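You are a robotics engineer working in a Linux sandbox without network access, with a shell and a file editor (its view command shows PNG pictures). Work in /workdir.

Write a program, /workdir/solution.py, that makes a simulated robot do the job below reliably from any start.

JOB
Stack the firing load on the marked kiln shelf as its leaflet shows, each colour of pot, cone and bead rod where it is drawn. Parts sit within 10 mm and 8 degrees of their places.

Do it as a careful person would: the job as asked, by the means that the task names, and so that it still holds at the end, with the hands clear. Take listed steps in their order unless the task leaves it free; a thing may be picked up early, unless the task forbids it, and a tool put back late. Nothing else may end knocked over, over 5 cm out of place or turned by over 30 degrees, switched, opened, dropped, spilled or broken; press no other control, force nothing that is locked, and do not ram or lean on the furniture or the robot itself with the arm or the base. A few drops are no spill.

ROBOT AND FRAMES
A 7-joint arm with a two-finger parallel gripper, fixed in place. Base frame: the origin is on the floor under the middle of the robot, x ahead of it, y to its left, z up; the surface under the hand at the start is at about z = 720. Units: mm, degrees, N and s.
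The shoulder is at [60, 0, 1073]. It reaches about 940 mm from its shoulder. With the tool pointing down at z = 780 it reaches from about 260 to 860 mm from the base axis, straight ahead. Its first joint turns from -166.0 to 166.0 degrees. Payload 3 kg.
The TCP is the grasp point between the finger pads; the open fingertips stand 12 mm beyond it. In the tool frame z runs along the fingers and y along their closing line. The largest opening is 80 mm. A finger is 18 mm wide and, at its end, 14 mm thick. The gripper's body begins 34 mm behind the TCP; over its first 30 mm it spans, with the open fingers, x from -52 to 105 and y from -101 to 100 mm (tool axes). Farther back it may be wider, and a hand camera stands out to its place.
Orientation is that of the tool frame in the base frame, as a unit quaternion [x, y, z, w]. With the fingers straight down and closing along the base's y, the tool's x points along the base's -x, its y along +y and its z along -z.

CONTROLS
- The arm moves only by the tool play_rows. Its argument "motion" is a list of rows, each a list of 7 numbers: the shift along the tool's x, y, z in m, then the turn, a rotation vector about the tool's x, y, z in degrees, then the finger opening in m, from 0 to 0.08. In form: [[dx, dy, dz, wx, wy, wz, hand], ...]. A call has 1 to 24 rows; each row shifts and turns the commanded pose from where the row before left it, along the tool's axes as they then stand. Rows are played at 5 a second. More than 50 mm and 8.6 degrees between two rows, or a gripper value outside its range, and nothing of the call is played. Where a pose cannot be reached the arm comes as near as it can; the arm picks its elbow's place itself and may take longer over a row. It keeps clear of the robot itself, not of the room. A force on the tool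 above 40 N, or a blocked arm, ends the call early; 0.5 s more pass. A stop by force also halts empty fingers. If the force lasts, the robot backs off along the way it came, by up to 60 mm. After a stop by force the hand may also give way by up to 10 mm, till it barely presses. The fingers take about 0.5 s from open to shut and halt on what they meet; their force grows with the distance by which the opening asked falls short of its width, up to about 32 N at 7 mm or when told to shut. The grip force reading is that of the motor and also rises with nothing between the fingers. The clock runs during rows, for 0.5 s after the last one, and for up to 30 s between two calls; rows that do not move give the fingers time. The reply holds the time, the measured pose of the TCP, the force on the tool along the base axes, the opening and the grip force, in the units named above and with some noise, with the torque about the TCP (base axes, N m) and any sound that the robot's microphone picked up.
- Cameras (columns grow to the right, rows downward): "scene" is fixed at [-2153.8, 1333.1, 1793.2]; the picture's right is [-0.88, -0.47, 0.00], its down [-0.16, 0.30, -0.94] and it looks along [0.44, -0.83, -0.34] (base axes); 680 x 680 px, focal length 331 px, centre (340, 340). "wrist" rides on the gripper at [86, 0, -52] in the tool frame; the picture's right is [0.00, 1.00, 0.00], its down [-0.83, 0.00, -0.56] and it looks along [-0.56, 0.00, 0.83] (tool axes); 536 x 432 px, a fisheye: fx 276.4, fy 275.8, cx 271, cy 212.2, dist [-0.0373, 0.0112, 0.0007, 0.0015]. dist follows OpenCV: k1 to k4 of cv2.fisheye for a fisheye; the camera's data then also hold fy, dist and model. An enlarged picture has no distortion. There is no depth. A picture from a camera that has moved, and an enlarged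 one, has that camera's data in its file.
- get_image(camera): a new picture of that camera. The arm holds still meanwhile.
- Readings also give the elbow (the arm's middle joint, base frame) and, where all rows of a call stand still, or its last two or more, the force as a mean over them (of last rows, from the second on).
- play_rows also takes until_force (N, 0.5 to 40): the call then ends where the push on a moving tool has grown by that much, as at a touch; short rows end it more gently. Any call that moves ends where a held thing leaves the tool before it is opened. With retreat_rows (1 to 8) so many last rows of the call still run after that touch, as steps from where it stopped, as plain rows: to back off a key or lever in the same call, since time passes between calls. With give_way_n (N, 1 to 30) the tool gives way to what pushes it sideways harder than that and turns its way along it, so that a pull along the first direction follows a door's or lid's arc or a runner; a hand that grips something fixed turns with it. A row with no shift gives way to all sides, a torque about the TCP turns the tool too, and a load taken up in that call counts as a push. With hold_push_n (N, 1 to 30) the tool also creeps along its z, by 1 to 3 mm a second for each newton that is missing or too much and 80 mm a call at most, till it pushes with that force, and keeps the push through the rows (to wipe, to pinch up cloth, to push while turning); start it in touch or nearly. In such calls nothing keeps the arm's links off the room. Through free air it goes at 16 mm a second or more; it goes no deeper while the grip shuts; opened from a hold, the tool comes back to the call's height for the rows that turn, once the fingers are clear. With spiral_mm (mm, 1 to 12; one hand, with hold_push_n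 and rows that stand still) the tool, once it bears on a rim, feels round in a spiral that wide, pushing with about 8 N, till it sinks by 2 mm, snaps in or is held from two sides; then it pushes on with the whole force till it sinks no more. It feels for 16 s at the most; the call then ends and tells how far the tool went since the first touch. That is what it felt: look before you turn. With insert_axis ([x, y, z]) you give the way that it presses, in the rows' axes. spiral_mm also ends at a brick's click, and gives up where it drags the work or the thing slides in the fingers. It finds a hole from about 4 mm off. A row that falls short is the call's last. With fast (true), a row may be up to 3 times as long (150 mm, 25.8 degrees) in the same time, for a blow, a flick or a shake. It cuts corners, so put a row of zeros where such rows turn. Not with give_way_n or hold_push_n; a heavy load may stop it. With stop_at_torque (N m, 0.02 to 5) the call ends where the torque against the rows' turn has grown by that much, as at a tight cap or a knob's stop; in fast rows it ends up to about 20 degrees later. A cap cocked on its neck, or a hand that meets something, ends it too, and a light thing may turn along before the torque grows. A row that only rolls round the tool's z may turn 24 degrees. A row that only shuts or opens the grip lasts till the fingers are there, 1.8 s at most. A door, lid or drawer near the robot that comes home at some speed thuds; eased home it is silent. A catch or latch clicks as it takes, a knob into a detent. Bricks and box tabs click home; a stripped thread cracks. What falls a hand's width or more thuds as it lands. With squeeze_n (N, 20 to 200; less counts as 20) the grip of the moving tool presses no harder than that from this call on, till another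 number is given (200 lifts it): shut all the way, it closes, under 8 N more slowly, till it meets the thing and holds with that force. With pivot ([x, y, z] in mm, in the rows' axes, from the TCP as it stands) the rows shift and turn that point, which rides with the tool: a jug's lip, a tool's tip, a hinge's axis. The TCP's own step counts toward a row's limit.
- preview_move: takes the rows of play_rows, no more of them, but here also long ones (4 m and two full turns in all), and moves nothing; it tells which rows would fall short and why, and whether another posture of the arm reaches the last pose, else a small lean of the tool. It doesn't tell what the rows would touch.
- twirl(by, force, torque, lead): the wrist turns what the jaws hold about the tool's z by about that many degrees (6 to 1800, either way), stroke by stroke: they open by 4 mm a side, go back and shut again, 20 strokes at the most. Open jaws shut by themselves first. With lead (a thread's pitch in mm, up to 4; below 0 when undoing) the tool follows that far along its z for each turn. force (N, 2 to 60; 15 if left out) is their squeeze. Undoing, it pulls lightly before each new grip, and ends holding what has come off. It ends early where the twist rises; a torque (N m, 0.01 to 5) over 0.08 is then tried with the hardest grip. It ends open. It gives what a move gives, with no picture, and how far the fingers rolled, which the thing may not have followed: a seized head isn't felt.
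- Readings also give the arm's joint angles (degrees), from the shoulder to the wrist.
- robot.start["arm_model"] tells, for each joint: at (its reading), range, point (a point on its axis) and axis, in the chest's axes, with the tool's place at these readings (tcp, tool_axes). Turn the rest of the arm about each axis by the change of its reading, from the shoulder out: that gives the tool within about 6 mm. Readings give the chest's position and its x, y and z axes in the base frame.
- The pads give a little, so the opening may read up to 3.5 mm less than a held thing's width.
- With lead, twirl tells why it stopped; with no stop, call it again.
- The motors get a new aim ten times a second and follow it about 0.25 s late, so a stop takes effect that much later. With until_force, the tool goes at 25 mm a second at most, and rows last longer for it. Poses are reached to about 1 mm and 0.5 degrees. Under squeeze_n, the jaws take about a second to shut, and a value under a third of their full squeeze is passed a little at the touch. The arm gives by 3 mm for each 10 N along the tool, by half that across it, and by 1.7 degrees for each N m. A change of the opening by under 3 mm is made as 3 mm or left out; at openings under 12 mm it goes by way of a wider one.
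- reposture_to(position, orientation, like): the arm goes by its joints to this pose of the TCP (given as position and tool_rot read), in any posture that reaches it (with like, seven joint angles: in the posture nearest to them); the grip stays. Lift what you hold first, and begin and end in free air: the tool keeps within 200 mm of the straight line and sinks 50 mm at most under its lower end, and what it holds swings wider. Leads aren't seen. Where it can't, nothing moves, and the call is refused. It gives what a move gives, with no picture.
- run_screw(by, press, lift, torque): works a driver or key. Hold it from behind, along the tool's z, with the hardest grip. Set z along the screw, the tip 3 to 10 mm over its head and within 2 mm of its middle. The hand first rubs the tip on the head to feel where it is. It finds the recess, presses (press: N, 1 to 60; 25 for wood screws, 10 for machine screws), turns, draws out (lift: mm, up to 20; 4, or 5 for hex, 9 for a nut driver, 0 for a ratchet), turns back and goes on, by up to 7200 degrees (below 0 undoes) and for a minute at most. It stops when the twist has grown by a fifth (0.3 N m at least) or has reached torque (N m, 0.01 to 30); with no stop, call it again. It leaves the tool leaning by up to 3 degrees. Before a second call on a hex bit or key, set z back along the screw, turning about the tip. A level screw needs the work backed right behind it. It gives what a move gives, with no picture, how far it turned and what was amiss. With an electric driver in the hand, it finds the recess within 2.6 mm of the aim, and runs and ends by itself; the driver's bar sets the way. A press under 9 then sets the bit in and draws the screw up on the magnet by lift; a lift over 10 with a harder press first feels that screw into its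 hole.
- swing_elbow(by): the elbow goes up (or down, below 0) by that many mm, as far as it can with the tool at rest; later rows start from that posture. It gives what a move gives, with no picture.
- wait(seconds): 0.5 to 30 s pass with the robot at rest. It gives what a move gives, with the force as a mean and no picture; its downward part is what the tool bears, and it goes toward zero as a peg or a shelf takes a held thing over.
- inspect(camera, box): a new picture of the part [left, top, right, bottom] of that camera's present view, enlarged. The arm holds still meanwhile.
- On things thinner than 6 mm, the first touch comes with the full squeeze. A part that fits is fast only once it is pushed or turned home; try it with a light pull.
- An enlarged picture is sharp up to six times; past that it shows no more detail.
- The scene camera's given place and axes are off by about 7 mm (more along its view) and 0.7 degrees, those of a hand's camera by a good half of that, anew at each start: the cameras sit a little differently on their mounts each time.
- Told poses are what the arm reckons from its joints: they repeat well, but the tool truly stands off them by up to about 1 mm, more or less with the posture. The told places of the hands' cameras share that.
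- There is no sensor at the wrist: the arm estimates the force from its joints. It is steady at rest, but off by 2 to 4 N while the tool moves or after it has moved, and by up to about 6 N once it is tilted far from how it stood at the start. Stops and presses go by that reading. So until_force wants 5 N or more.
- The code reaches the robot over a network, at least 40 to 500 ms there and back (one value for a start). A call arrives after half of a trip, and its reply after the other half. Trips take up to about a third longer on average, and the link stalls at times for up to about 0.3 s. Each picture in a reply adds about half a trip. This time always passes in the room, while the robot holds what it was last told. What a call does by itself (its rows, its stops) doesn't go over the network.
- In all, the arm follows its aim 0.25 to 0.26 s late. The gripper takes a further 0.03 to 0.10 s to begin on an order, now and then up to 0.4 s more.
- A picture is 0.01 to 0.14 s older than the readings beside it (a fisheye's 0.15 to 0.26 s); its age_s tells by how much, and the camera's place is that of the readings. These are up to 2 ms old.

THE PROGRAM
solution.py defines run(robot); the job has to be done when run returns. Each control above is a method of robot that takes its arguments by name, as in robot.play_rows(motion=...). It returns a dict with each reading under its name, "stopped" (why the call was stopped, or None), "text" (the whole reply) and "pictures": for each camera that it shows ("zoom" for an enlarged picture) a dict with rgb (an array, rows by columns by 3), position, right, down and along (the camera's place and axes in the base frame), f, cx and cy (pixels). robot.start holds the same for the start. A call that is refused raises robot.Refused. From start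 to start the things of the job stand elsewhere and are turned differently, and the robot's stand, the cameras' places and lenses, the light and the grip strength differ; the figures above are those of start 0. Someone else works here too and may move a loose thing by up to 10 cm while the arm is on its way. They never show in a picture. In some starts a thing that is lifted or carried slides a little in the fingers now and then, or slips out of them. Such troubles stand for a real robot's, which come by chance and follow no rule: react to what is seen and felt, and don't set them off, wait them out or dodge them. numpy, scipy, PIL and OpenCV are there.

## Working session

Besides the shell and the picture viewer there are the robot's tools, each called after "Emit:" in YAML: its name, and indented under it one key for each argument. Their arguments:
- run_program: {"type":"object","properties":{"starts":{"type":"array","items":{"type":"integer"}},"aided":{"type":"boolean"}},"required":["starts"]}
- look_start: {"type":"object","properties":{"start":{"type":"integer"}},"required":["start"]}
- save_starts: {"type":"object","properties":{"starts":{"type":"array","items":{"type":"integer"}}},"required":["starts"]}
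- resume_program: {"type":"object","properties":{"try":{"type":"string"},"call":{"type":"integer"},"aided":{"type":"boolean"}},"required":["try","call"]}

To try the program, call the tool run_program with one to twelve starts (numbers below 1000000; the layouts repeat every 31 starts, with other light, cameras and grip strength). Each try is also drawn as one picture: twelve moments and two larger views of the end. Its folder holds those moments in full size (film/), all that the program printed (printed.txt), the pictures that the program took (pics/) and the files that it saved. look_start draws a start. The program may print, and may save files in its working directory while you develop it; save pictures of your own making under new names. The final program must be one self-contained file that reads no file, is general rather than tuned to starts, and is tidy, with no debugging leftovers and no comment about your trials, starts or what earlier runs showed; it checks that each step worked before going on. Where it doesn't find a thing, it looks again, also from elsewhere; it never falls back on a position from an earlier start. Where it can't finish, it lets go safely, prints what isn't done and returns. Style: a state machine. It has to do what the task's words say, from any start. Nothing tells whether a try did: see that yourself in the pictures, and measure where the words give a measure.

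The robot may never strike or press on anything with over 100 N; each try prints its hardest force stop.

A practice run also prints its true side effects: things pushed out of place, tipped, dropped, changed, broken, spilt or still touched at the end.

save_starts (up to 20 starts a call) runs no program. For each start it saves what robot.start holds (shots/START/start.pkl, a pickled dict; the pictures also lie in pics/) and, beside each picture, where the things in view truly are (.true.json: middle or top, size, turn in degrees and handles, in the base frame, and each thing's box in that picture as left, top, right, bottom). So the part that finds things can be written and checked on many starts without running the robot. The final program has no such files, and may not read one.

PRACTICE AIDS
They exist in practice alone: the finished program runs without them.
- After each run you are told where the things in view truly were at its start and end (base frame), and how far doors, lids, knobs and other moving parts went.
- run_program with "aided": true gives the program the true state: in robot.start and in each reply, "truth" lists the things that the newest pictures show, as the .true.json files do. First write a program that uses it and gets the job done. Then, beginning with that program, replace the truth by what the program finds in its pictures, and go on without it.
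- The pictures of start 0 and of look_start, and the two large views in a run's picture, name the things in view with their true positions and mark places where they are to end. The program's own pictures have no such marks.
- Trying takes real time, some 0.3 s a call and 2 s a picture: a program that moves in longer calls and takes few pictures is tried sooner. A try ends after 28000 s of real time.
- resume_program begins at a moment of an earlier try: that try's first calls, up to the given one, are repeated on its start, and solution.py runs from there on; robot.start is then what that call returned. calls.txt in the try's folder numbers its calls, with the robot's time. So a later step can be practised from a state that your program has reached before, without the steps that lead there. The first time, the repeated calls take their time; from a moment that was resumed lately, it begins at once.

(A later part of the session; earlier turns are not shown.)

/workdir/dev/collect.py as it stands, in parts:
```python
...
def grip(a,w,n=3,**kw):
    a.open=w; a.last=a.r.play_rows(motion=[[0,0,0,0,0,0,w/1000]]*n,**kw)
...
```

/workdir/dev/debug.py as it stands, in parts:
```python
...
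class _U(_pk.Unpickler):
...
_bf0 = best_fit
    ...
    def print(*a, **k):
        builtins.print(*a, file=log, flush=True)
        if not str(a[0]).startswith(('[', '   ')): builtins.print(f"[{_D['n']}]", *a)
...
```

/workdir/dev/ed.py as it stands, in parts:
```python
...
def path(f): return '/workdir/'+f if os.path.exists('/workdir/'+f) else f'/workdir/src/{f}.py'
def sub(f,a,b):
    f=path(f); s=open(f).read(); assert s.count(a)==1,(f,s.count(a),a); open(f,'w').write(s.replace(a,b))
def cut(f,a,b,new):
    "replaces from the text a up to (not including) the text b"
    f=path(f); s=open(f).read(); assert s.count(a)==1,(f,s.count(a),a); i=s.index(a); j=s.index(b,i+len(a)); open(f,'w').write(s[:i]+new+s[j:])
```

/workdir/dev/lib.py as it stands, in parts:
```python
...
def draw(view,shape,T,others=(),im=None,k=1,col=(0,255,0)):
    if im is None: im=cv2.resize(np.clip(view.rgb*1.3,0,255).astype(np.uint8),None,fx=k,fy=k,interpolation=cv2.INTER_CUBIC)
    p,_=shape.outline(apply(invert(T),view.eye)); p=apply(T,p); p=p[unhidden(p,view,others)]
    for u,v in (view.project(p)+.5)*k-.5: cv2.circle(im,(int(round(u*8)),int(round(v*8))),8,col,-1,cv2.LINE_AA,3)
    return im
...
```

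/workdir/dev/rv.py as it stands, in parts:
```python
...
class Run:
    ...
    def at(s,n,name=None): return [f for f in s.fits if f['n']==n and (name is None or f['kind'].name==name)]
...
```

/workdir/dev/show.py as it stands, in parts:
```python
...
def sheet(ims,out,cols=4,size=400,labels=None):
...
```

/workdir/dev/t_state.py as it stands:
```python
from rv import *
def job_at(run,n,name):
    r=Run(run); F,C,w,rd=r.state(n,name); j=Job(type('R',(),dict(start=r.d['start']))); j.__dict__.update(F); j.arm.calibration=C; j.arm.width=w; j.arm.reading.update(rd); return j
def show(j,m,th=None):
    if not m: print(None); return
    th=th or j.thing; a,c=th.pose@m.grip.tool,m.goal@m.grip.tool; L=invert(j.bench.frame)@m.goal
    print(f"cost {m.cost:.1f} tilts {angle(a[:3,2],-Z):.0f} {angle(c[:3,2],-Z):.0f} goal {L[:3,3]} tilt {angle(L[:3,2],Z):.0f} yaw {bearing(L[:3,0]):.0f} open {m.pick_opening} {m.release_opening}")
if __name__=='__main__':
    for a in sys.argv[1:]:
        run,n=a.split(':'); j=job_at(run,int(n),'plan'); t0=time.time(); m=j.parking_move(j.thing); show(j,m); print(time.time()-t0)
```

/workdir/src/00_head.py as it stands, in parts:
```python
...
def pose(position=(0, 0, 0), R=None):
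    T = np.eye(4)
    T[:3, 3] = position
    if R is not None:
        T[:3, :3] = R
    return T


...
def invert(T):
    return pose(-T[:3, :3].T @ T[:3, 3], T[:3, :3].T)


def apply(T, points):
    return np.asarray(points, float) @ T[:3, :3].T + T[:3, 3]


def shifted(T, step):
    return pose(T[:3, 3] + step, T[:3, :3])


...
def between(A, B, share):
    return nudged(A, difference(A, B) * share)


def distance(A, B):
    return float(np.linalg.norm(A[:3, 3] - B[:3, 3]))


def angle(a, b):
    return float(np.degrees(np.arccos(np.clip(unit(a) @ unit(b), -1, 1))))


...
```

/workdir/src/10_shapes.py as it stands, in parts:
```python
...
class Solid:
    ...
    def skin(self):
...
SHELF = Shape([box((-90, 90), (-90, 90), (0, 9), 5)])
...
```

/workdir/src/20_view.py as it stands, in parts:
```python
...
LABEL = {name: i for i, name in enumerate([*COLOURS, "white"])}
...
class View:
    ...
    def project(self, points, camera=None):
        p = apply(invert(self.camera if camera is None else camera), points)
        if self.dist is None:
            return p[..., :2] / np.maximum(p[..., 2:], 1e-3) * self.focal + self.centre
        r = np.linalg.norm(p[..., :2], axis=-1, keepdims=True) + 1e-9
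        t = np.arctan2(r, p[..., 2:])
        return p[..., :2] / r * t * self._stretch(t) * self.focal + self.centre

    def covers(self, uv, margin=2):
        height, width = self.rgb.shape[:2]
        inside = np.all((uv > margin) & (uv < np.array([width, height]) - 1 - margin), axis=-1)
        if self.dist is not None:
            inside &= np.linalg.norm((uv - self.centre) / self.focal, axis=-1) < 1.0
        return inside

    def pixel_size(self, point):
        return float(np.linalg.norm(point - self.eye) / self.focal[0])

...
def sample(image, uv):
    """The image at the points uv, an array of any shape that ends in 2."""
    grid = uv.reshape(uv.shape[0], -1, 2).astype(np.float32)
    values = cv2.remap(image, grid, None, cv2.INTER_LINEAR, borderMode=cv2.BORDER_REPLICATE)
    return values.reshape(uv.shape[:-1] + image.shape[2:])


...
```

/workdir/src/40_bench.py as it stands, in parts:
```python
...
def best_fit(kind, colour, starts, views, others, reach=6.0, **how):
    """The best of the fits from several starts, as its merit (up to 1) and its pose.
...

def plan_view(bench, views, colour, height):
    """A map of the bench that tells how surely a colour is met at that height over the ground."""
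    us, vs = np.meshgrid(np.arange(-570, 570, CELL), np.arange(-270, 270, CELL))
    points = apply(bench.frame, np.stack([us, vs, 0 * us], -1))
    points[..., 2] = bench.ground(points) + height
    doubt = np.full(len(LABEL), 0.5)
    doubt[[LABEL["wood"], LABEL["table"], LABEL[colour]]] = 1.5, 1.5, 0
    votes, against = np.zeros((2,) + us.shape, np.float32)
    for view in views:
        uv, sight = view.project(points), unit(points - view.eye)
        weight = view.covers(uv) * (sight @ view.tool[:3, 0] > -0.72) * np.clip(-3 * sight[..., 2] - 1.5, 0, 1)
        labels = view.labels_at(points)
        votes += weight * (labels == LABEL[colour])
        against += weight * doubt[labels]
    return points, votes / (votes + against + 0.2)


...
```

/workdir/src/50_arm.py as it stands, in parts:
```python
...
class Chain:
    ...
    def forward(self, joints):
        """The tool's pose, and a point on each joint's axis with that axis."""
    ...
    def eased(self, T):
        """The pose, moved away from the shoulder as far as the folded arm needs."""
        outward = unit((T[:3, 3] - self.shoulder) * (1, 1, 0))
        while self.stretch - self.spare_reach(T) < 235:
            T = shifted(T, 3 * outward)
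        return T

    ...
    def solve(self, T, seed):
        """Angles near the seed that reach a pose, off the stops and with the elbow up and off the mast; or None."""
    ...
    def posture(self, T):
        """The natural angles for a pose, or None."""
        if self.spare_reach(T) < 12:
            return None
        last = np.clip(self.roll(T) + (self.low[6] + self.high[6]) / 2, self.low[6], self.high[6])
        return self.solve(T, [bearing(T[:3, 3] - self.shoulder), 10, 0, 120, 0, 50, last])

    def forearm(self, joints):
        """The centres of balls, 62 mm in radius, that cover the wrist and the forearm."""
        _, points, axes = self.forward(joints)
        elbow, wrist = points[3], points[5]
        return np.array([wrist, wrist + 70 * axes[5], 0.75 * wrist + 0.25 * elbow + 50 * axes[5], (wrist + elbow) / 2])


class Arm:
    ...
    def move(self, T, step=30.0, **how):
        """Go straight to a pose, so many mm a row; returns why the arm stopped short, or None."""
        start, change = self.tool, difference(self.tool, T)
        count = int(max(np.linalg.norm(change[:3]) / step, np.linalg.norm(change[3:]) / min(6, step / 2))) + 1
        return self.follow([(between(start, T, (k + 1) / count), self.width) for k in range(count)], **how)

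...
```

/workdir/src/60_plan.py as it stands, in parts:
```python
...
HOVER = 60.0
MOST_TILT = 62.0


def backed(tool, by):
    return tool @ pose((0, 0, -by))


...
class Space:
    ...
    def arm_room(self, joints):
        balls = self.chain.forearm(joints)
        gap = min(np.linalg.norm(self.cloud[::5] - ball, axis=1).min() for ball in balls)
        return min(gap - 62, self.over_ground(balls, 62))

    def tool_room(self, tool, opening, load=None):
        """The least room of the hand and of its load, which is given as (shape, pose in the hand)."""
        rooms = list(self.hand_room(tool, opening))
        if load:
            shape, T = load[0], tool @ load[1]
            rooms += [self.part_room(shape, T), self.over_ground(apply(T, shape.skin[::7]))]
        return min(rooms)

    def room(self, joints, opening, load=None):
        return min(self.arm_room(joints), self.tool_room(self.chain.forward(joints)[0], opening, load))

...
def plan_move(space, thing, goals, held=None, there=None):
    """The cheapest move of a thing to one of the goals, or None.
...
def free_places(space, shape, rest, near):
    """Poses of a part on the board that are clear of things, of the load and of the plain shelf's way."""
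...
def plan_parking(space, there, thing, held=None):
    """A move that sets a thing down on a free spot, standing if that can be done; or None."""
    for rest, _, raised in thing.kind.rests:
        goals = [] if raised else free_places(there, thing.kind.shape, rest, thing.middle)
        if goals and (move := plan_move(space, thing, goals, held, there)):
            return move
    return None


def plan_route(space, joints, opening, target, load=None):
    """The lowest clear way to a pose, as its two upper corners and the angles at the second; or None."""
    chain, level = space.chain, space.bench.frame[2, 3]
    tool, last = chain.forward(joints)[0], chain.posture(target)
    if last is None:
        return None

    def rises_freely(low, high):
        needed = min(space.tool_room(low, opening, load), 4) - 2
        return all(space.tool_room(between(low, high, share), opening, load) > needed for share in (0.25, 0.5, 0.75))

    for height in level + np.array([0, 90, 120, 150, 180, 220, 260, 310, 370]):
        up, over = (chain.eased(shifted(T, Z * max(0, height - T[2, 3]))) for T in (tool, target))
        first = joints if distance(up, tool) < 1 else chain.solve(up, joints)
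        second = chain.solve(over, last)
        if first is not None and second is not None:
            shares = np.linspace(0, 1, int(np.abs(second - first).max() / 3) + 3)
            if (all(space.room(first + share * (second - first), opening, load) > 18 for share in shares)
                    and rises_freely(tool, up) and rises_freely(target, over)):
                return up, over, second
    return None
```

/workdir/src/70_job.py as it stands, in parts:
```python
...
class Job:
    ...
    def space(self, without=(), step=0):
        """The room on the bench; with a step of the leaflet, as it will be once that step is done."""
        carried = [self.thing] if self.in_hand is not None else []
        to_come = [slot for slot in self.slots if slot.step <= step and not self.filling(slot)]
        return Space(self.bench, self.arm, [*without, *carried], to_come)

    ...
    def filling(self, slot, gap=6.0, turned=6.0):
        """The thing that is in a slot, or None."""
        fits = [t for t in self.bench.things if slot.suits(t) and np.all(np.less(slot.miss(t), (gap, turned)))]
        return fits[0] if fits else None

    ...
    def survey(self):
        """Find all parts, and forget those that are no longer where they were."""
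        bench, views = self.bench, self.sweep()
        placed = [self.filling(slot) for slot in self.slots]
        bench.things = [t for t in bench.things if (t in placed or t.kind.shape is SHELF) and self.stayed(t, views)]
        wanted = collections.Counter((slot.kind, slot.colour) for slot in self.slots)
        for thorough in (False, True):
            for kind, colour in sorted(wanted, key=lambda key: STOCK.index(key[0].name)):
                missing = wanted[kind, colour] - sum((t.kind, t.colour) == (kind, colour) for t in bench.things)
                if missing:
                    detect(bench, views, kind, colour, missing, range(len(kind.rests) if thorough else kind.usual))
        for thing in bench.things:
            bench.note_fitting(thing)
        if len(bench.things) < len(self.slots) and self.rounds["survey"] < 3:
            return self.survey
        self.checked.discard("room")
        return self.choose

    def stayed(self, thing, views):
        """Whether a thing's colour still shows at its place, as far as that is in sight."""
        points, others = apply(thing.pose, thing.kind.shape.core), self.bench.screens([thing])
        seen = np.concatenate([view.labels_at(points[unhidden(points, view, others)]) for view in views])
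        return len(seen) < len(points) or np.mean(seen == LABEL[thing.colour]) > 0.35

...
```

```bash
cd /workdir/dev; export OMP_NUM_THREADS=1; cat > t_route.py <<'E'
from t_state import *
j=job_at(sys.argv[1],int(sys.argv[2]),'pick'); show(j,j.move)
arm=j.arm; chain=arm.chain; space=j.space(); F=invert(j.bench.frame)
target=chain.eased(backed(j.thing.pose@j.move.grip.tool,HOVER))
print('target',(F@target)[:3,3],(F@target)[:3,2],(F@target)[:3,0],'now',(F@arm.tool)[:3,3], 'base in bench',F[:3,3])
last=chain.posture(target); print(last, arm.joints)
level=space.bench.frame[2,3]; tool=arm.tool; joints=arm.joints
for height in level + np.array([0, 90, 120, 150, 180, 220, 260, 310, 370]):
    up, over = (chain.eased(shifted(T, Z * max(0, height - T[2, 3]))) for T in (tool, target))
    first = joints if distance(up, tool) < 1 else chain.solve(up, joints)
    second = chain.solve(over, last)
    if first is None or second is None: print(height,'ik',first is None,second is None); continue
    shares = np.linspace(0, 1, int(np.abs(second - first).max() / 3) + 3)
    print(height-level, np.round([space.arm_room(first+s*(second-first)) for s in shares]), np.round([space.tool_room(chain.forward(first+s*(second-first))[0],80) for s in shares]))
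    print('   ',[space.tool_room(between(target,over,s),80) for s in (0,.25,.5,.75)])
print(apply(F,chain.forearm(joints)))
E
python3 t_route.py 016_start3 338
```

```text
cost 40.5 tilts 45 45 goal [-375. -145.   61.] tilt 180 yaw 90 open 41 35
target [-521.04  -10.49   42.55] [ 0.7   0.06 -0.71] [0.71 0.04 0.71] now [-419.19   -0.23  148.94] base in bench [-241.71 -534.52 -738.16]
[ 88.67  47.24   0.16  93.7  -34.82  74.36 -29.69] [ 68.3  14.6   0.6 130.    3.   34.9 -78.9]
0.0 [275. 273. 272. 271. 270. 267. 261. 255. 249. 243. 237. 232. 228. 221. 212. 203. 194. 185. 175.] [ 30.  30.  30.  30.  30.  30.  30.  30.  30. -inf -inf -inf -inf -inf -inf -inf -inf  30.  30.]
    [np.float64(30.0), np.float64(30.0), np.float64(30.0), np.float64(30.0)]
90.0 [275. 275. 275. 277. 278. 277. 273. 269. 265. 262. 259. 256. 253. 247. 240. 234. 227. 220.] [ 30.  30.  30.  30.  30.  30.  30.  30. -inf -inf -inf -inf -inf -inf -inf -inf  30.  30.]
    [np.float64(30.0), np.float64(30.0), np.float64(30.0), np.float64(30.0)]
120.0 [275. 276. 278. 281. 284. 284. 282. 279. 277. 276. 274. 274. 272. 267. 263. 258. 253. 249.] [ 30.  30.  30.  30.  30.  30.  30.  30. -inf -inf -inf -inf -inf -inf -inf  30.  30.  30.]
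    [np.float64(30.0), np.float64(30.0), np.float64(30.0), np.float64(30.0)]
150.0 [276. 279. 282. 286. 290. 292. 291. 291. 290. 290. 291. 292. 291. 288. 286. 283. 280. 277.] [ 30.  30.  30.  30.  30.  30.  30.  30. -inf -inf -inf -inf -inf -inf -inf  30.  30.  30.]
    [np.float64(30.0), np.float64(30.0), np.float64(30.0), np.float64(30.0)]
180.0 [305. 307. 311. 314. 318. 322. 322. 321. 321. 320. 321. 321. 320. 317. 314. 311. 308. 305.] [ 30.  30.  30.  30.  30.  30.  30.  30. -inf -inf -inf -inf -inf -inf -inf  30.  30.  30.]
    [np.float64(30.0), np.float64(30.0), np.float64(30.0), np.float64(30.0)]
220.0 [343. 346. 349. 353. 357. 362. 361. 360. 359. 359. 359. 359. 356. 353. 349. 346. 342.] [ 30.  30.  30.  30.  30.  30.  30.  30. -inf -inf -inf -inf -inf -inf -inf  30.  30.]
    [np.float64(30.0), np.float64(30.0), np.float64(30.0), np.float64(30.0)]
260.0 [382. 385. 389. 392. 396. 400. 399. 398. 397. 396. 396. 396. 392. 388. 383. 379.] [ 30.  30.  30.  30.  30.  30.  30. -inf -inf -inf -inf -inf -inf -inf  30.  30.]
    [np.float64(30.0), np.float64(30.0), np.float64(30.0), np.float64(30.0)]
309.9999999999999 [431. 434. 437. 441. 444. 448. 447. 445. 444. 443. 442. 442. 439. 434. 430. 425.] [ 30.  30.  30.  30.  30.  30.  30. -inf -inf -inf -inf -inf -inf -inf  30.  30.]
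    [np.float64(30.0), np.float64(30.0), np.float64(30.0), np.float64(30.0)]
369.9999999999999 [486. 487. 488. 490. 493. 497. 502. 501. 500. 498. 497. 496. 491. 485. 480.] [ 30.  30.  30.  30.  30.  30.  30. -inf -inf -inf -inf -inf -inf -inf  30.]
    [np.float64(30.0), np.float64(30.0), np.float64(30.0), np.float64(30.0)]
[[-380.09  -80.97  354.78]
 [-445.27 -106.41  357.09]
 [-397.29 -165.36  422.72]
 [-321.39 -213.41  487.37]]
```

```bash
cd /workdir/dev; export OMP_NUM_THREADS=1; cat > /tmp/e1.py <<'E'
import sys; sys.path.insert(0,'/workdir/dev')
from ed import *
sub('60_plan','''    """A move that sets a thing down on a free spot, standing if that can be done; or None."""
    for rest, _, raised in thing.kind.rests:
        goals = [] if raised else free_places(there, thing.kind.shape, rest, thing.middle)
        if goals and (move := plan_move(space, thing, goals, held, there)):
            return move
    return None
''','''    """A move that sets a thing down on a free spot, standing if that can well be done; or None."""
    moves = []
    for rest, _, raised in thing.kind.rests:
        if not raised and all(move.cost > 100 for move in moves):
            goals = free_places(there, thing.kind.shape, rest, thing.middle)
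            moves += filter(None, [goals and plan_move(space, thing, goals, held, there)])
    return min(moves, key=lambda move: move.cost, default=None)
''')
cut('60_plan','def plan_route(',None,'''def plan_route(space, joints, opening, target, load=None):
    """The lowest clear way to a pose, as its two upper corners and the angles at the second; or None.

    If no way with upright ends is clear, the corners are drawn in from the ends of the table."""
    chain, frame = space.chain, space.bench.frame
    tool, last = chain.forward(joints)[0], chain.posture(target)
    if last is None:
        return None

    def corner(T, height, drawn_in):
        u, _, z = apply(invert(frame), T[:3, 3])
        return chain.eased(shifted(T, frame[:3, :3] @ (-drawn_in * u, 0, max(0, height - z))))

    def rises_freely(low, high, wanted):
        needed = min(space.tool_room(low, opening, load), wanted) - 2
        shares = np.linspace(0, 1, int(distance(low, high) / 30) + 4)[1:-1]
        return all(space.tool_room(between(low, high, share), opening, load) > needed for share in shares)

    for (drawn_in, wanted), height in itertools.product(((0, 4), (0.3, 14)), ROUTE_HEIGHTS):
        up, over = corner(tool, height, drawn_in), corner(target, height, drawn_in)
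        first = joints if distance(up, tool) < 1 else chain.solve(up, joints)
        second = chain.solve(over, last)
        if first is not None and second is not None:
            shares = np.linspace(0, 1, int(np.abs(second - first).max() / 3) + 3)
            if (all(space.room(first + share * (second - first), opening, load) > 18 for share in shares)
                    and rises_freely(tool, up, wanted) and rises_freely(target, over, wanted)):
                return up, over, second
    return None


''')
sub('60_plan','MOST_TILT = 62.0\n','MOST_TILT = 62.0\nROUTE_HEIGHTS = (0, 90, 120, 150, 180, 220, 260, 310, 370)\n')
sub('70_job','''        placed = [self.filling(slot) for slot in self.slots]
        bench.things = [t for t in bench.things if (t in placed or t.kind.shape is SHELF) and self.stayed(t, views)]
''','''        kept = {t for t in bench.things if t.kind.shape is SHELF and self.stayed(t, views)}
        for slot in reversed(self.slots):
            thing = self.filling(slot)
            if thing and (thing in kept or self.stayed(thing, views)):
                kept |= {thing, *map(self.filling, slot.on)}
        bench.things = [t for t in bench.things if t in kept]
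''')
sub('70_job','''"""Find all parts, and forget those that are no longer where they were."""''','''"""Find all parts anew, but for those that are still in their slots or are covered by such a part."""''')
E
cat ed.py; python3 /tmp/e1.py; tail -5 ../src/60_plan.py; cat > t_route2.py <<'E'
from t_state import *
j=job_at(sys.argv[1],int(sys.argv[2]),'pick'); show(j,j.move)
arm=j.arm; chain=arm.chain; space=j.space(); F=invert(j.bench.frame)
target=chain.eased(backed(j.thing.pose@j.move.grip.tool,HOVER))
t0=time.time(); r=plan_route(space,arm.joints,80,target); print(time.time()-t0, r and [(F@T)[:3,3] for T in r[:2]])
js=chain.posture(target); sp=j.space([j.thing]); ih=invert(j.move.grip.tool)
T0=chain.eased(shifted(j.thing.pose@j.move.grip.tool,40*Z)); js=chain.solve(T0,js)
r=plan_route(sp,js,25,chain.eased(shifted(j.move.goal@j.move.grip.tool,40*Z)),(j.thing.kind.shape,ih)); print(r and [(F@T)[:3,3] for T in r[:2]])
E
python3 t_route2.py 016_start3 338
```

```text
import os
def path(f): return '/workdir/'+f if os.path.exists('/workdir/'+f) else f'/workdir/src/{f}.py'
def sub(f,a,b):
    f=path(f); s=open(f).read(); assert s.count(a)==1,(f,s.count(a),a); open(f,'w').write(s.replace(a,b))
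def cut(f,a,b,new):
    "replaces from the text a up to (not including) the text b"
    f=path(f); s=open(f).read(); assert s.count(a)==1,(f,s.count(a),a); i=s.index(a); j=s.index(b,i+len(a)); open(f,'w').write(s[:i]+new+s[j:])
                    and rises_freely(tool, up) and rises_freely(target, over)):
                return up, over, second
    return None


cost 40.5 tilts 45 45 goal [-375. -145.   61.] tilt 180 yaw 90 open 41 35
0.16211390495300293 None
[array([-478.85,   -7.05,  120.  ]), array([-367.93, -145.  ,  120.  ])]Traceback (most recent call last):
  File "/tmp/e1.py", line 17, in <module>
    cut('60_plan','def plan_route(',None,'''def plan_route(space, joints, opening, target, load=None):
    ~~~^^^^^^^^^^^^^^^^^^^^^^^^^^^^^^^^^^^^^^^^^^^^^^^^^^^^^^^^^^^^^^^^^^^^^^^^^^^^^^^^^^^^^^^^^^^^^^^
        """The lowest clear way to a pose, as its two upper corners and the angles at the second; or None.
        ^^^^^^^^^^^^^^^^^^^^^^^^^^^^^^^^^^^^^^^^^^^^^^^^^^^^^^^^^^^^^^^^^^^^^^^^^^^^^^^^^^^^^^^^^^^^^^^^^^
    ...<27 lines>...
    
    
    ''')
    ^^^^
  File "/workdir/dev/ed.py", line 7, in cut
    f=path(f); s=open(f).read(); assert s.count(a)==1,(f,s.count(a),a); i=s.index(a); j=s.index(b,i+len(a)); open(f,'w').write(s[:i]+new+s[j:])
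                                                                                        ~~~~~~~^^^^^^^^^^^^
TypeError: index() argument 1 must be str, not None
```

```bash
cd /workdir/dev; export OMP_NUM_THREADS=1; sed -i 's/j=s.index(b,i+len(a));/j=s.index(b,i+len(a)) if b else len(s);/' ed.py; python3 - <<'E'
s=open('/tmp/e1.py').read(); i=s.index("sub('60_plan','''    \"\"\"A move"); j=s.index("cut('60_plan'"); exec(s[:i]+s[j:])
E
python3 t_route2.py 016_start3 338; cat rv.py
```

```text
cost 40.5 tilts 45 45 goal [-375. -145.   61.] tilt 180 yaw 90 open 41 35
0.29530930519104004 [array([-293.35,    0.02,  148.62]), array([-364.73,  -10.49,   90.  ])]
[array([-478.85,   -7.05,  120.  ]), array([-367.93, -145.  ,  120.  ])]
# loads the fits and pictures of a run
from lib import *
import json
exec(open('/workdir/dev/debug.py').read().split('_call0 =')[0])
np.set_printoptions(precision=2,suppress=True,linewidth=170)
class Run:
    def __init__(s,name):
        s.dir=glob.glob(f'/workdir/runs/{name}*')[0]; s.d=pickle.load(open(s.dir+'/dbg.pkl','rb')); s.C=Calibration(); s.C.mounting,s.C.white=s.d['mounting'],s.d['white']; s.frame=s.d['frame']
        s.js={f[:-5]:json.load(open(f)) for f in sorted(glob.glob(s.dir+'/pics/*_[zw]*.json')) if 'true' not in f}
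        s.fits=[_loads(f) if isinstance(f,bytes) else dict(n=f[0],kind=KINDS[f[1]],colour=f[2],merit=f[3],T=f[4],views=f[5],others=[],starts=[f[4]],how={},truth=None) for f in s.d['fits']]
    def pic(s,k): return dict(s.js[k],rgb=cv2.imread(k+'.png')[...,::-1].copy())
    def view(s,told,tool,opening,n):
        ks=[k for k,j in s.js.items() if np.abs(np.array(j['position'])-told[:3,3]).max()<.06 and np.abs(np.array(j['along'])-told[:3,2]).max()<2e-3]
        k=min(ks,key=lambda k:abs(int(os.path.basename(k).split('_')[0])-n))
        return View(s.pic(k),tool,opening,s.C)
    def views(s,f): return [s.view(*v,f['n']) for v in f['views']]
    def at(s,n,name=None): return [f for f in s.fits if f['n']==n and (name is None or f['kind'].name==name)]
    def state(s,n,name): return _loads(s.d['states'][n,name])
if __name__=='__main__':
    r=Run(sys.argv[1]); ims=[]; L=[]
    for a in sys.argv[2:]:
        n,_,i=a.partition(':'); f=r.at(int(n))[int(i or -1)]
        for v in r.views(f):
            ims.append(draw(v,f['kind'].shape,f['T'],f['others'])); L.append(f"{n} m{f['merit']:.2f} l{likeness(f['kind'],f['colour'],f['T'],[v],f['others']):.2f}")
            if os.environ.get('LAB'): ims.append(PAL[v.labels]); L.append('')
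    sheet(ims,'/workdir/dev/v.png',min(len(ims),int(os.environ.get('COLS',4))),int(os.environ.get('SIZE',400)),L)
```

```bash
cd /workdir; for r in 39 32 42 35 37; do echo == $r; grep -n -A14 "^DROP" runs/016_start$r/log.txt | cut -c1-230 | grep -v "stop \|down dz\|held" | tail -13; done
```

```text
== 39
63-[197 338s] recover 
64-[200 343s] survey 
65-     found 17 shelf[-255,14,37]t0 rack[156,-202,13]t0 holder[-27,-208,-1]t1 pot[151,44,13]t8 pot[150,-14,11]t2 pot[250,70,12]t2 post[-245,-200,28]t1 post[-392,-188,28]t1 post[-334,-168,28]t0 cone[-175,-121,21]t1 cone[-136,-156,
66-[219 369s] locate blue pot (left)
67-     #225 pot 2s2v m0.29 [154.2  43.6  -6.3] t9.3 y5.1 err [ 0.1 -0.8 -2.1] true 92 48.0
68-     #225 pot 1s2v m0.31 [153.9  43.5  -6.8] t9.1 y14.8 err [-0.2 -0.8 -2.6] true 92 48.0
69-locate: the blue pot is not where it was last seen
70-[225 390s] recover 
71-[227 395s] survey 
72-     found 17 shelf[-255,14,37]t0 rack[156,-202,13]t0 holder[-27,-208,-1]t1 pot[151,44,14]t8 pot[150,-14,11]t2 pot[250,70,12]t2 post[-245,-200,27]t0 post[-334,-168,27]t0 post[-392,-188,27]t1 cone[-175,-121,21]t2 cone[-135,-156,
73-[245 420s] locate blue pot (left)
74-     #251 pot 2s2v m0.27 [149.1  46.8  -8.7] t5.9 y-11.7 err [-1.1  2.3 -4.4] true 92 48.0
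75-     #251 pot 1s2v m0.29 [149.1  46.5  -8.9] t5.2 y-12.6 err [-1.2  2.2 -4.6] true 92 48.0
== 32
125-[369 556s] recover 
126-[372 560s] survey 
127-     found 16 shelf[-254,15,37]t0 rack[124,-154,13]t0 holder[197,-84,-1]t0 post[-355,-111,27]t2 post[-399,-190,28]t4 cone[-174,-122,21]t3 cone[-135,-155,21]t1 cone[-175,-182,21]t4 rod[316,-110,12]t1 rod[316,-160,12]t1
128-[391 582s] survey 
129-     found 16 shelf[-254,15,37]t0 rack[124,-154,13]t0 holder[196,-84,-1]t2 post[-398,-190,26]t0 post[-355,-110,27]t1 cone[-175,-120,22]t0 cone[-134,-155,21]t1 cone[-175,-180,21]t1 rod[316,-111,11]t1 rod[315,-160,12]t0
130-[409 612s] survey 
131-     found 16 shelf[-254,15,37]t0 rack[124,-154,13]t0 holder[197,-85,-1]t2 post[-398,-190,27]t0 post[-355,-111,26]t0 cone[-175,-120,21]t2 cone[-135,-155,22]t2 cone[-174,-180,23]t1 rod[316,-111,12]t1 rod[316,-160,12]t1
132-[427 641s] survey 
133-     found 16 shelf[-254,15,37]t0 rack[124,-154,13]t0 holder[197,-84,-1]t0 post[-355,-111,27]t1 post[-399,-190,28]t4 cone[-178,-121,21]t5 cone[-134,-155,21]t1 cone[-174,-181,23]t3 rod[315,-110,12]t1 rod[316,-160,12]t0
134-[445 672s] survey 
135-     found 16 shelf[-254,15,37]t0 rack[124,-154,13]t0 holder[196,-84,-1]t2 post[-398,-190,27]t0 post[-355,-110,27]t1 cone[-175,-121,23]t1 cone[-135,-155,22]t2 cone[-175,-180,21]t1 rod[315,-110,13]t0 rod[315,-160,12]t1
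136-[463 701s] survey 
137-     found 16 shelf[-254,15,37]t0 rack[124,-154,13]t0 holder[197,-85,-1]t2 post[-398,-189,27]t0 post[-355,-111,26]t1 cone[-175,-121,21]t3 cone[-135,-155,22]t2 cone[-174,-180,22]t1 rod[315,-111,12]t1 rod[316,-161,12]t1
== 42
248-[684 1159s] recover 
249-[687 1164s] survey 
250-     found 15 
251-[706 1191s] survey 
252-     found 15 
253-[724 1221s] survey 
254-     found 15 
255-[742 1250s] survey 
256-     found 15 
257-[760 1279s] survey 
258-     found 15 
259-[778 1308s] survey 
260-     found 15 
== 35
207-[568 942s] recover 
208-[571 947s] survey 
209-     found 16 cone[-176,-181,21]t4 rod[316,-111,11]t1 rod[315,-161,12]t1
210-[590 974s] survey 
211-     found 16 cone[-175,-181,21]t0 rod[315,-111,12]t1 rod[316,-161,12]t1
212-[608 1004s] survey 
213-     found 16 cone[-175,-181,22]t1 rod[315,-111,12]t1 rod[316,-161,11]t2
214-[626 1034s] survey 
215-     found 16 cone[-176,-181,21]t3 rod[315,-111,11]t0 rod[315,-161,12]t1
216-[644 1065s] survey 
217-     found 17 cone[-24,-42,112]t2 cone[-175,-181,21]t1 rod[315,-111,11]t1 rod[315,-161,12]t1
218-[662 1095s] locate yellow cone (middle)
219-     #668 cone 1s2v m0.22 [-24.  -40.7  82.7] t2.2 y55.0 err [ 4.7  1.8 14. ] true 93 -159.0
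== 37
198-[557 820s] recover 
199-[560 825s] survey 
200-     found 17 cone[-168,-126,22]t6 cone[-135,-155,21]t0 cone[-175,-181,20]t3 rod[316,-111,12]t1 rod[316,-161,12]t1
201-[579 847s] locate red cone (left)
202-     #585 cone 1s2v m0.27 [-168.3 -122.    -4.4] t9.4 y107.3 err [-9.9 10.5 20.1] true 93 43.0
203-     #585 cone 4s2v m0.28 [-164.8 -121.2   -1.1] t14.6 y110.5 err [-10.3   9.3  22.9] true 93 43.0
204-locate: the red cone is not where it was last seen
205-[585 861s] recover 
206-[587 866s] survey 
207-     found 17 cone[-145,-125,17]t8 cone[-134,-155,21]t1 cone[-174,-180,20]t0 rod[315,-111,12]t1 rod[315,-161,12]t1
208-[605 887s] locate red cone (left)
209-     #611 cone 1s2v m0.21 [-145.8 -128.9  -16.3] t7.0 y180.0 err [ 7.5 -4.9  8.4] true 93 43.0
210-     #611 cone 4s2v m0.22 [-144.8 -128.9  -16.5] t8.9 y-179.2 err [ 8.9 -5.   8.1] true 93 43.0
```

```bash
cd /workdir/dev; export OMP_NUM_THREADS=1; grep -h "m0.[0-4]" ../runs/016_start32/log.txt ../runs/016_start42/log.txt | head -12 | cut -c1-150; LAB=1 SIZE=300 python3 rv.py 016_start39 225; cp v.png v1.png; LAB=1 SIZE=300 python3 rv.py 016_start35 668; cp v.png v2.png; LAB=1 SIZE=300 python3 rv.py 016_start37 585; python3 -c "
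import cv2,numpy as np
cv2.imwrite('v.png',np.vstack([cv2.imread(f) for f in ('v1.png','v2.png','v.png')]))"; sed -n 1,163p ../src/20_view.py
```

```text
     #96 holder 5s2v m0.48 [ 59.4 -96.2  13. ] t13.6 y136.8 err [ 3.8 -2.3 -6.6] true 23 -93.0
     #122 holder 5s2v m0.38 [ 58.4 -97.4   5.2] t5.3 y133.1 err [  2.1  -3.7 -14.3] true 23 -93.0
     #122 holder 1s2v m0.39 [ 58.8 -97.1   5. ] t5.3 y133.9 err [  2.8  -3.8 -14.4] true 23 -93.0
# ---------------------------------------------------------------------------------- pictures

# Each colour is a stretch in the plane of log red/green and log green/blue, taken against the
# white of the marked shelf, and how far from that stretch it may lie. Bright grey counts as white.
COLOURS = {
    "wood": ((0.19, 0.27), (0.27, 0.40), 0.018), "table": ((-0.14, -0.09), (-0.09, -0.04), 0.025),
    "brown": ((0.17, 0.08), (0.32, 0.32), 0.030), "clay": ((0.43, 0.39), (0.62, 0.72), 0.040),
    "tan": ((0.04, 0.11), (0.21, 0.42), 0.018), "pink": ((0.33, -0.14), (0.60, -0.19), 0.040),
    "blue": ((-0.22, -0.26), (-0.45, -0.48), 0.040), "green": ((-0.25, 0.19), (-0.50, 0.40), 0.060),
    "red": ((0.62, 0.14), (0.90, 0.22), 0.070), "yellow": ((0.14, 0.65), (0.20, 1.10), 0.050),
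    "orange": ((0.31, 0.46), (0.41, 0.62), 0.025), "purple": ((0.24, -0.28), (0.22, -0.47), 0.040),
    "grey": ((-0.02, -0.06), (0.07, 0.05), 0.025)}
LABEL = {name: i for i, name in enumerate([*COLOURS, "white"])}


class Calibration:
    """What is learnt about the hand camera: how it truly sits, and its colour cast."""

    def __init__(self):
        self.mounting, self.white = np.eye(4), np.zeros(2)


class View:
    """A picture of the hand camera with the place it was taken from."""

    def __init__(self, picture, tool, opening, calibration):
        self.rgb = picture["rgb"]
        axes = np.array([picture["right"], picture["down"], picture["along"]]).T
        self.told = pose(picture["position"], Rotation.from_matrix(axes).as_matrix())
        self.focal = np.array([picture["f"], picture.get("fy", picture["f"])])
        self.centre = np.array([picture["cx"], picture["cy"]]) - 0.5
        self.dist = picture.get("dist")
        self.tool, self.opening, self.calibration = tool, opening, calibration
        self._smooth = {}

    @property
    def camera(self):
        return self.told @ self.calibration.mounting

    @property
    def eye(self):
        return self.camera[:3, 3]

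    def _stretch(self, t):
        k, t2 = self.dist, t * t
        return 1 + t2 * (k[0] + t2 * (k[1] + t2 * (k[2] + t2 * k[3])))

    def project(self, points, camera=None):
        p = apply(invert(self.camera if camera is None else camera), points)
        if self.dist is None:
            return p[..., :2] / np.maximum(p[..., 2:], 1e-3) * self.focal + self.centre
        r = np.linalg.norm(p[..., :2], axis=-1, keepdims=True) + 1e-9
        t = np.arctan2(r, p[..., 2:])
        return p[..., :2] / r * t * self._stretch(t) * self.focal + self.centre

    def covers(self, uv, margin=2):
        height, width = self.rgb.shape[:2]
        inside = np.all((uv > margin) & (uv < np.array([width, height]) - 1 - margin), axis=-1)
        if self.dist is not None:
            inside &= np.linalg.norm((uv - self.centre) / self.focal, axis=-1) < 1.0
        return inside

    def pixel_size(self, point):
        return float(np.linalg.norm(point - self.eye) / self.focal[0])

    def smooth(self, blur):
        """The picture, smoothed by about so many pixels."""
        level = int(np.clip(round(2 * np.log2(max(blur, 0.1))), -1, 6))
        if level not in self._smooth:
            self._smooth[level] = cv2.GaussianBlur(self.rgb.astype(np.float32), (0, 0), 2 ** (level / 2))
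        return self._smooth[level]

    def labels(self):
        """The colour of each pixel, as its number in LABEL."""
        tones = tones_of(self.smooth(2.0 if self.dist is None else 1.0))
        labels = np.argmin([off_colour(tones[..., 1:] - self.calibration.white, name) for name in COLOURS], 0)
        light, wood = tones[..., 0], labels == LABEL["wood"]
        limit = np.percentile(light[wood], 70) + 0.1 if wood.mean() > 0.1 else np.percentile(light, 95) - 0.5
        labels[(labels == LABEL["grey"]) & (light > limit)] = LABEL["white"]
        return labels.astype(np.uint8)

    def shows(self, points, colour):
        """Which points have a colour, or one that its shaded side may take on."""
        sure = self.labels_at(points) == LABEL[colour]
        if colour in ("grey", "white") or not len(points):
            return sure
        ratios = tones_of(sample(self.smooth(1.5), self.project(points)[None]))[0, :, 1:]
        return sure | (off_colour(ratios - self.calibration.white, colour) < 2.3)

    def labels_at(self, points):
        height, width = self.labels.shape
        uv = np.rint(self.project(points)).clip(0, (width - 1, height - 1)).astype(int)
        return self.labels[uv[..., 1], uv[..., 0]]


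def off_colour(ratios, name):
    a, b, width = map(np.float32, COLOURS[name])
    share = np.clip((ratios - a) @ (b - a) / ((b - a) @ (b - a)), 0, 1)
    return np.linalg.norm(ratios - a - share[..., None] * (b - a), axis=-1) / width


def tones_of(rgb):
    """Log brightness and two log ratios of colours."""
    r, g, b = np.moveaxis(np.log(np.asarray(rgb, np.float32) + 8), -1, 0)
    return np.stack([(r + g + b) / 3, r - g, g - b], -1)


def sample(image, uv):
    """The image at the points uv, an array of any shape that ends in 2."""
    grid = uv.reshape(uv.shape[0], -1, 2).astype(np.float32)
    values = cv2.remap(image, grid, None, cv2.INTER_LINEAR, borderMode=cv2.BORDER_REPLICATE)
    return values.reshape(uv.shape[:-1] + image.shape[2:])


def find_edges(view, points, tangents, reach, lines=False):
    """Search across model edges, up to reach pixels, for a step in colour or for a dark line.

    Returns the points' pixels, the search directions, how far along these the edges lie and how
    distinct they are, from 0 to 1."""
    uv = view.project(points)
    along = unit(view.project(points + 0.3 * tangents) - uv)
    across = along[:, ::-1] * [-1, 1]
    step = max(reach / 7, 0.7)
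    count = int(np.ceil(reach / step)) + 2
    offsets = np.arange(-count - 2, count + 3) * step
    sideways = np.array([-2, -1, 0, 1, 2]) * max(step, 1.3)
    grid = (uv[:, None, None] + offsets[None, :, None, None] * across[:, None, None]
            + sideways[None, None, :, None] * along[:, None, None])
    profile = sample(view.smooth(0.8 * step), grid).mean(2)
    tones = tones_of(profile)
    if lines:
        light = tones[..., 0]
        slope = contrast = np.maximum((light[:, :-4] + light[:, 4:]) / 2 - light[:, 2:-2], 0)
    else:
        slope = np.linalg.norm(profile[:, 3:-1] - profile[:, 1:-3], axis=-1)
        contrast = np.linalg.norm((tones[:, 3:-1] - tones[:, 1:-3]) * [1.0, 3.0, 1.6], axis=-1)
    offsets = offsets[2:-2]
    strength = contrast / (contrast + 0.07)
    peak = (slope[:, 1:-1] >= slope[:, :-2]) & (slope[:, 1:-1] >= slope[:, 2:])
    merit = peak * strength[:, 1:-1] ** 2 * np.exp(-0.5 * (offsets[1:-1] / reach) ** 2)
    best, rows = merit.argmax(1) + 1, np.arange(len(uv))
    a, b, c = (slope[rows, best + k] for k in (-1, 0, 1))
    found = offsets[best] + step * np.clip(0.5 * (a - c) / np.minimum(a - 2 * b + c, -1e-6), -0.5, 0.5)
    return uv, across, found, strength[rows, best] ** 2 * (merit.max(1) > 0) * view.covers(uv)


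def robust_step(jacobian, misfit, weight, scale, stiffness, pull):
    """A least-squares step that discounts outliers; stiffness and pull state what is known before."""
    step = np.zeros(jacobian.shape[1])
    for widen in (3.0, 2.0, 1.4, 1.0, 1.0):
        w = weight / (1 + ((misfit - jacobian @ step) / (scale * widen)) ** 2) ** 2 / scale ** 2
        step = np.linalg.solve((jacobian.T * w) @ jacobian + stiffness,
                               (jacobian.T * w) @ misfit + stiffness @ pull)
    return step


def derivatives(function, size, across):
    """How far pixels move along their search directions for each of a function's parameters."""
    at_rest = function(np.zeros(size))
    return np.stack([((function(0.02 * e) - at_rest) * across).sum(1) / 0.02 for e in np.eye(size)], 1)
```

View /workdir/dev/v.png

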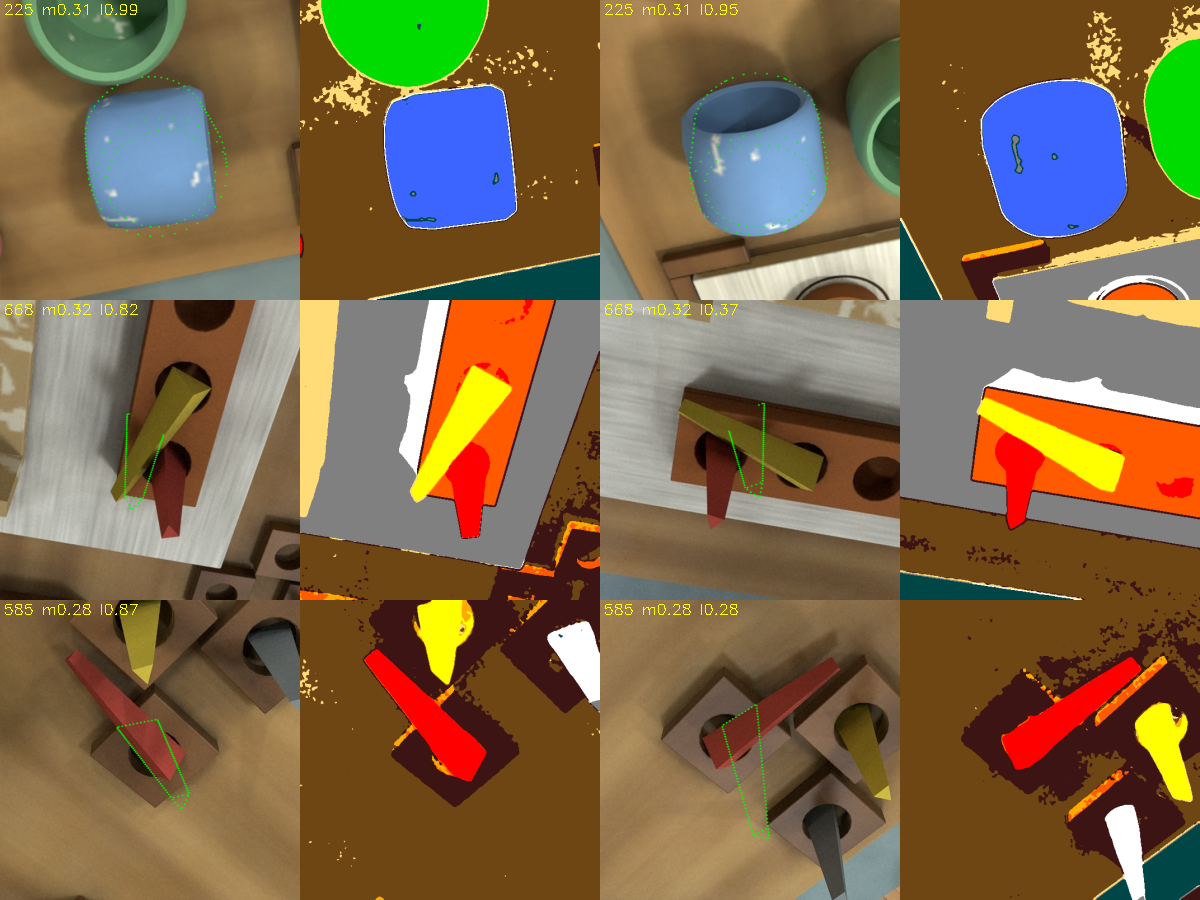

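```bash
cd /workdir/dev; export OMP_NUM_THREADS=1; cat > /tmp/e2.py <<'E'
import sys; sys.path.insert(0,'/workdir/dev')
from ed import *
sub('40_bench','def plan_view(','''def tumbled(kind, colour, middle, views, count=400):
    """Poses near a point, turned any way, in which a part lies within its colour's outline in the views."""
    shape, chance = kind.shape, np.random.default_rng(0)
    points = np.vstack([solid.skin() for solid in shape.painted]) - shape.middle
    points = points[chance.choice(len(points), 90)]
    outside = [cv2.distanceTransform(np.uint8(view.labels != LABEL[colour]), cv2.DIST_L2, 3) * view.pixel_size(middle)
               for view in views if view.covers(view.project(middle))]
    views = [view for view in views if view.covers(view.project(middle))]
    turns, places = Rotation.from_quat(chance.normal(size=(count, 4))).as_matrix(), np.tile(middle, (count, 1))
    misfits = np.full(count, np.inf)
    for size in np.geomspace(14, 1, 40):
        turned = Rotation.from_rotvec(chance.normal(0, size / shape.radius / 2, (count, 3))).as_matrix() @ turns
        moved = places + chance.normal(0, size / 2, (count, 3))
        cloud = points @ turned.swapaxes(1, 2) + moved[:, None]
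        trial = sum((np.sqrt(sample(gaps, view.project(cloud))).mean(1) for gaps, view in zip(outside, views)), 0 * misfits.clip(0, 1))
        better = trial < misfits
        turns[better], places[better], misfits[better] = turned[better], moved[better], trial[better]
    return [pose(places[k], turns[k]) @ pose(-shape.middle) for k in np.argsort(misfits)[:12]]


def plan_view(''')
E
python3 /tmp/e2.py; cat > t_tumb.py <<'E'
from rv import *
ims=[];L=[]
for a in sys.argv[1:]:
    run,n=a.split(':'); r=Run(run); f=r.at(int(n))[0]; views=r.views(f); k=f['kind']
    mid=apply(f['starts'][0],k.shape.middle); t0=time.time()
    S=tumbled(k,f['colour'],mid,views); t1=time.time()
    m,T=_bf0(k,f['colour'],S,views,f['others'],spread=(5,5,5,12,12,12),reach=5.0) if 0 else best_fit(k,f['colour'],S,views,f['others'],spread=(5,5,5,12,12,12),reach=5.0)
    t=f['truth']; print(a,k.name,f"old {f['merit']:.2f} new {m:.2f} tilt {angle(T[:3,2],Z):.0f} true {t['tilt']} err",apply(T,k.shape.middle)-t['centre'],f"{t1-t0:.1f} {time.time()-t1:.1f}s",[round(angle(s[:3,2],Z)) for s in S])
    for v in views: ims.append(draw(v,k.shape,T,f['others'])); L.append(f'{m:.2f}')
sheet(ims,'/workdir/dev/v.png',4,300,L)
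E
python3 t_tumb.py 016_start39:225 016_start39:251 016_start35:668 016_start37:585 016_start37:611 016_start32:96 016_start32:122
```

```text
016_start39:225 pot old 0.29 new 0.79 tilt 93 true 92 err [-0.1  0.1 -0.3] 0.5 0.8s [79, 92, 95, 83, 92, 91, 103, 95, 94, 91, 78, 82]
016_start39:251 pot old 0.27 new 0.76 tilt 92 true 92 err [-0.37  0.31 -0.41] 0.5 0.9s [91, 97, 90, 91, 80, 74, 95, 72, 97, 91, 79, 74]
016_start35:668 cone old 0.22 new 0.89 tilt 82 true 93 err [ 0.66  0.75 -5.38] 0.5 0.6s [156, 25, 92, 103, 18, 21, 144, 109, 25, 33, 24, 75]
016_start37:585 cone old 0.27 new 0.95 tilt 93 true 93 err [2.69 1.03 0.66] 0.5 0.8s [93, 82, 89, 75, 104, 75, 90, 66, 65, 68, 63, 67]
016_start37:611 cone old 0.21 new 0.95 tilt 93 true 93 err [2.31 1.31 0.33] 0.5 0.7s [82, 94, 86, 89, 90, 102, 99, 84, 72, 74, 82, 75]
016_start32:96 holder old 0.48 new 0.54 tilt 36 true 23 err [ 3.17 -0.4  -4.17] 0.4 1.1s [45, 52, 110, 44, 126, 72, 47, 76, 125, 76, 123, 119]
016_start32:122 holder old 0.38 new 0.57 tilt 144 true 23 err [ 2.49  0.21 -3.56] 0.5 1.1s [113, 80, 77, 92, 125, 56, 76, 42, 139, 114, 92, 124]
```

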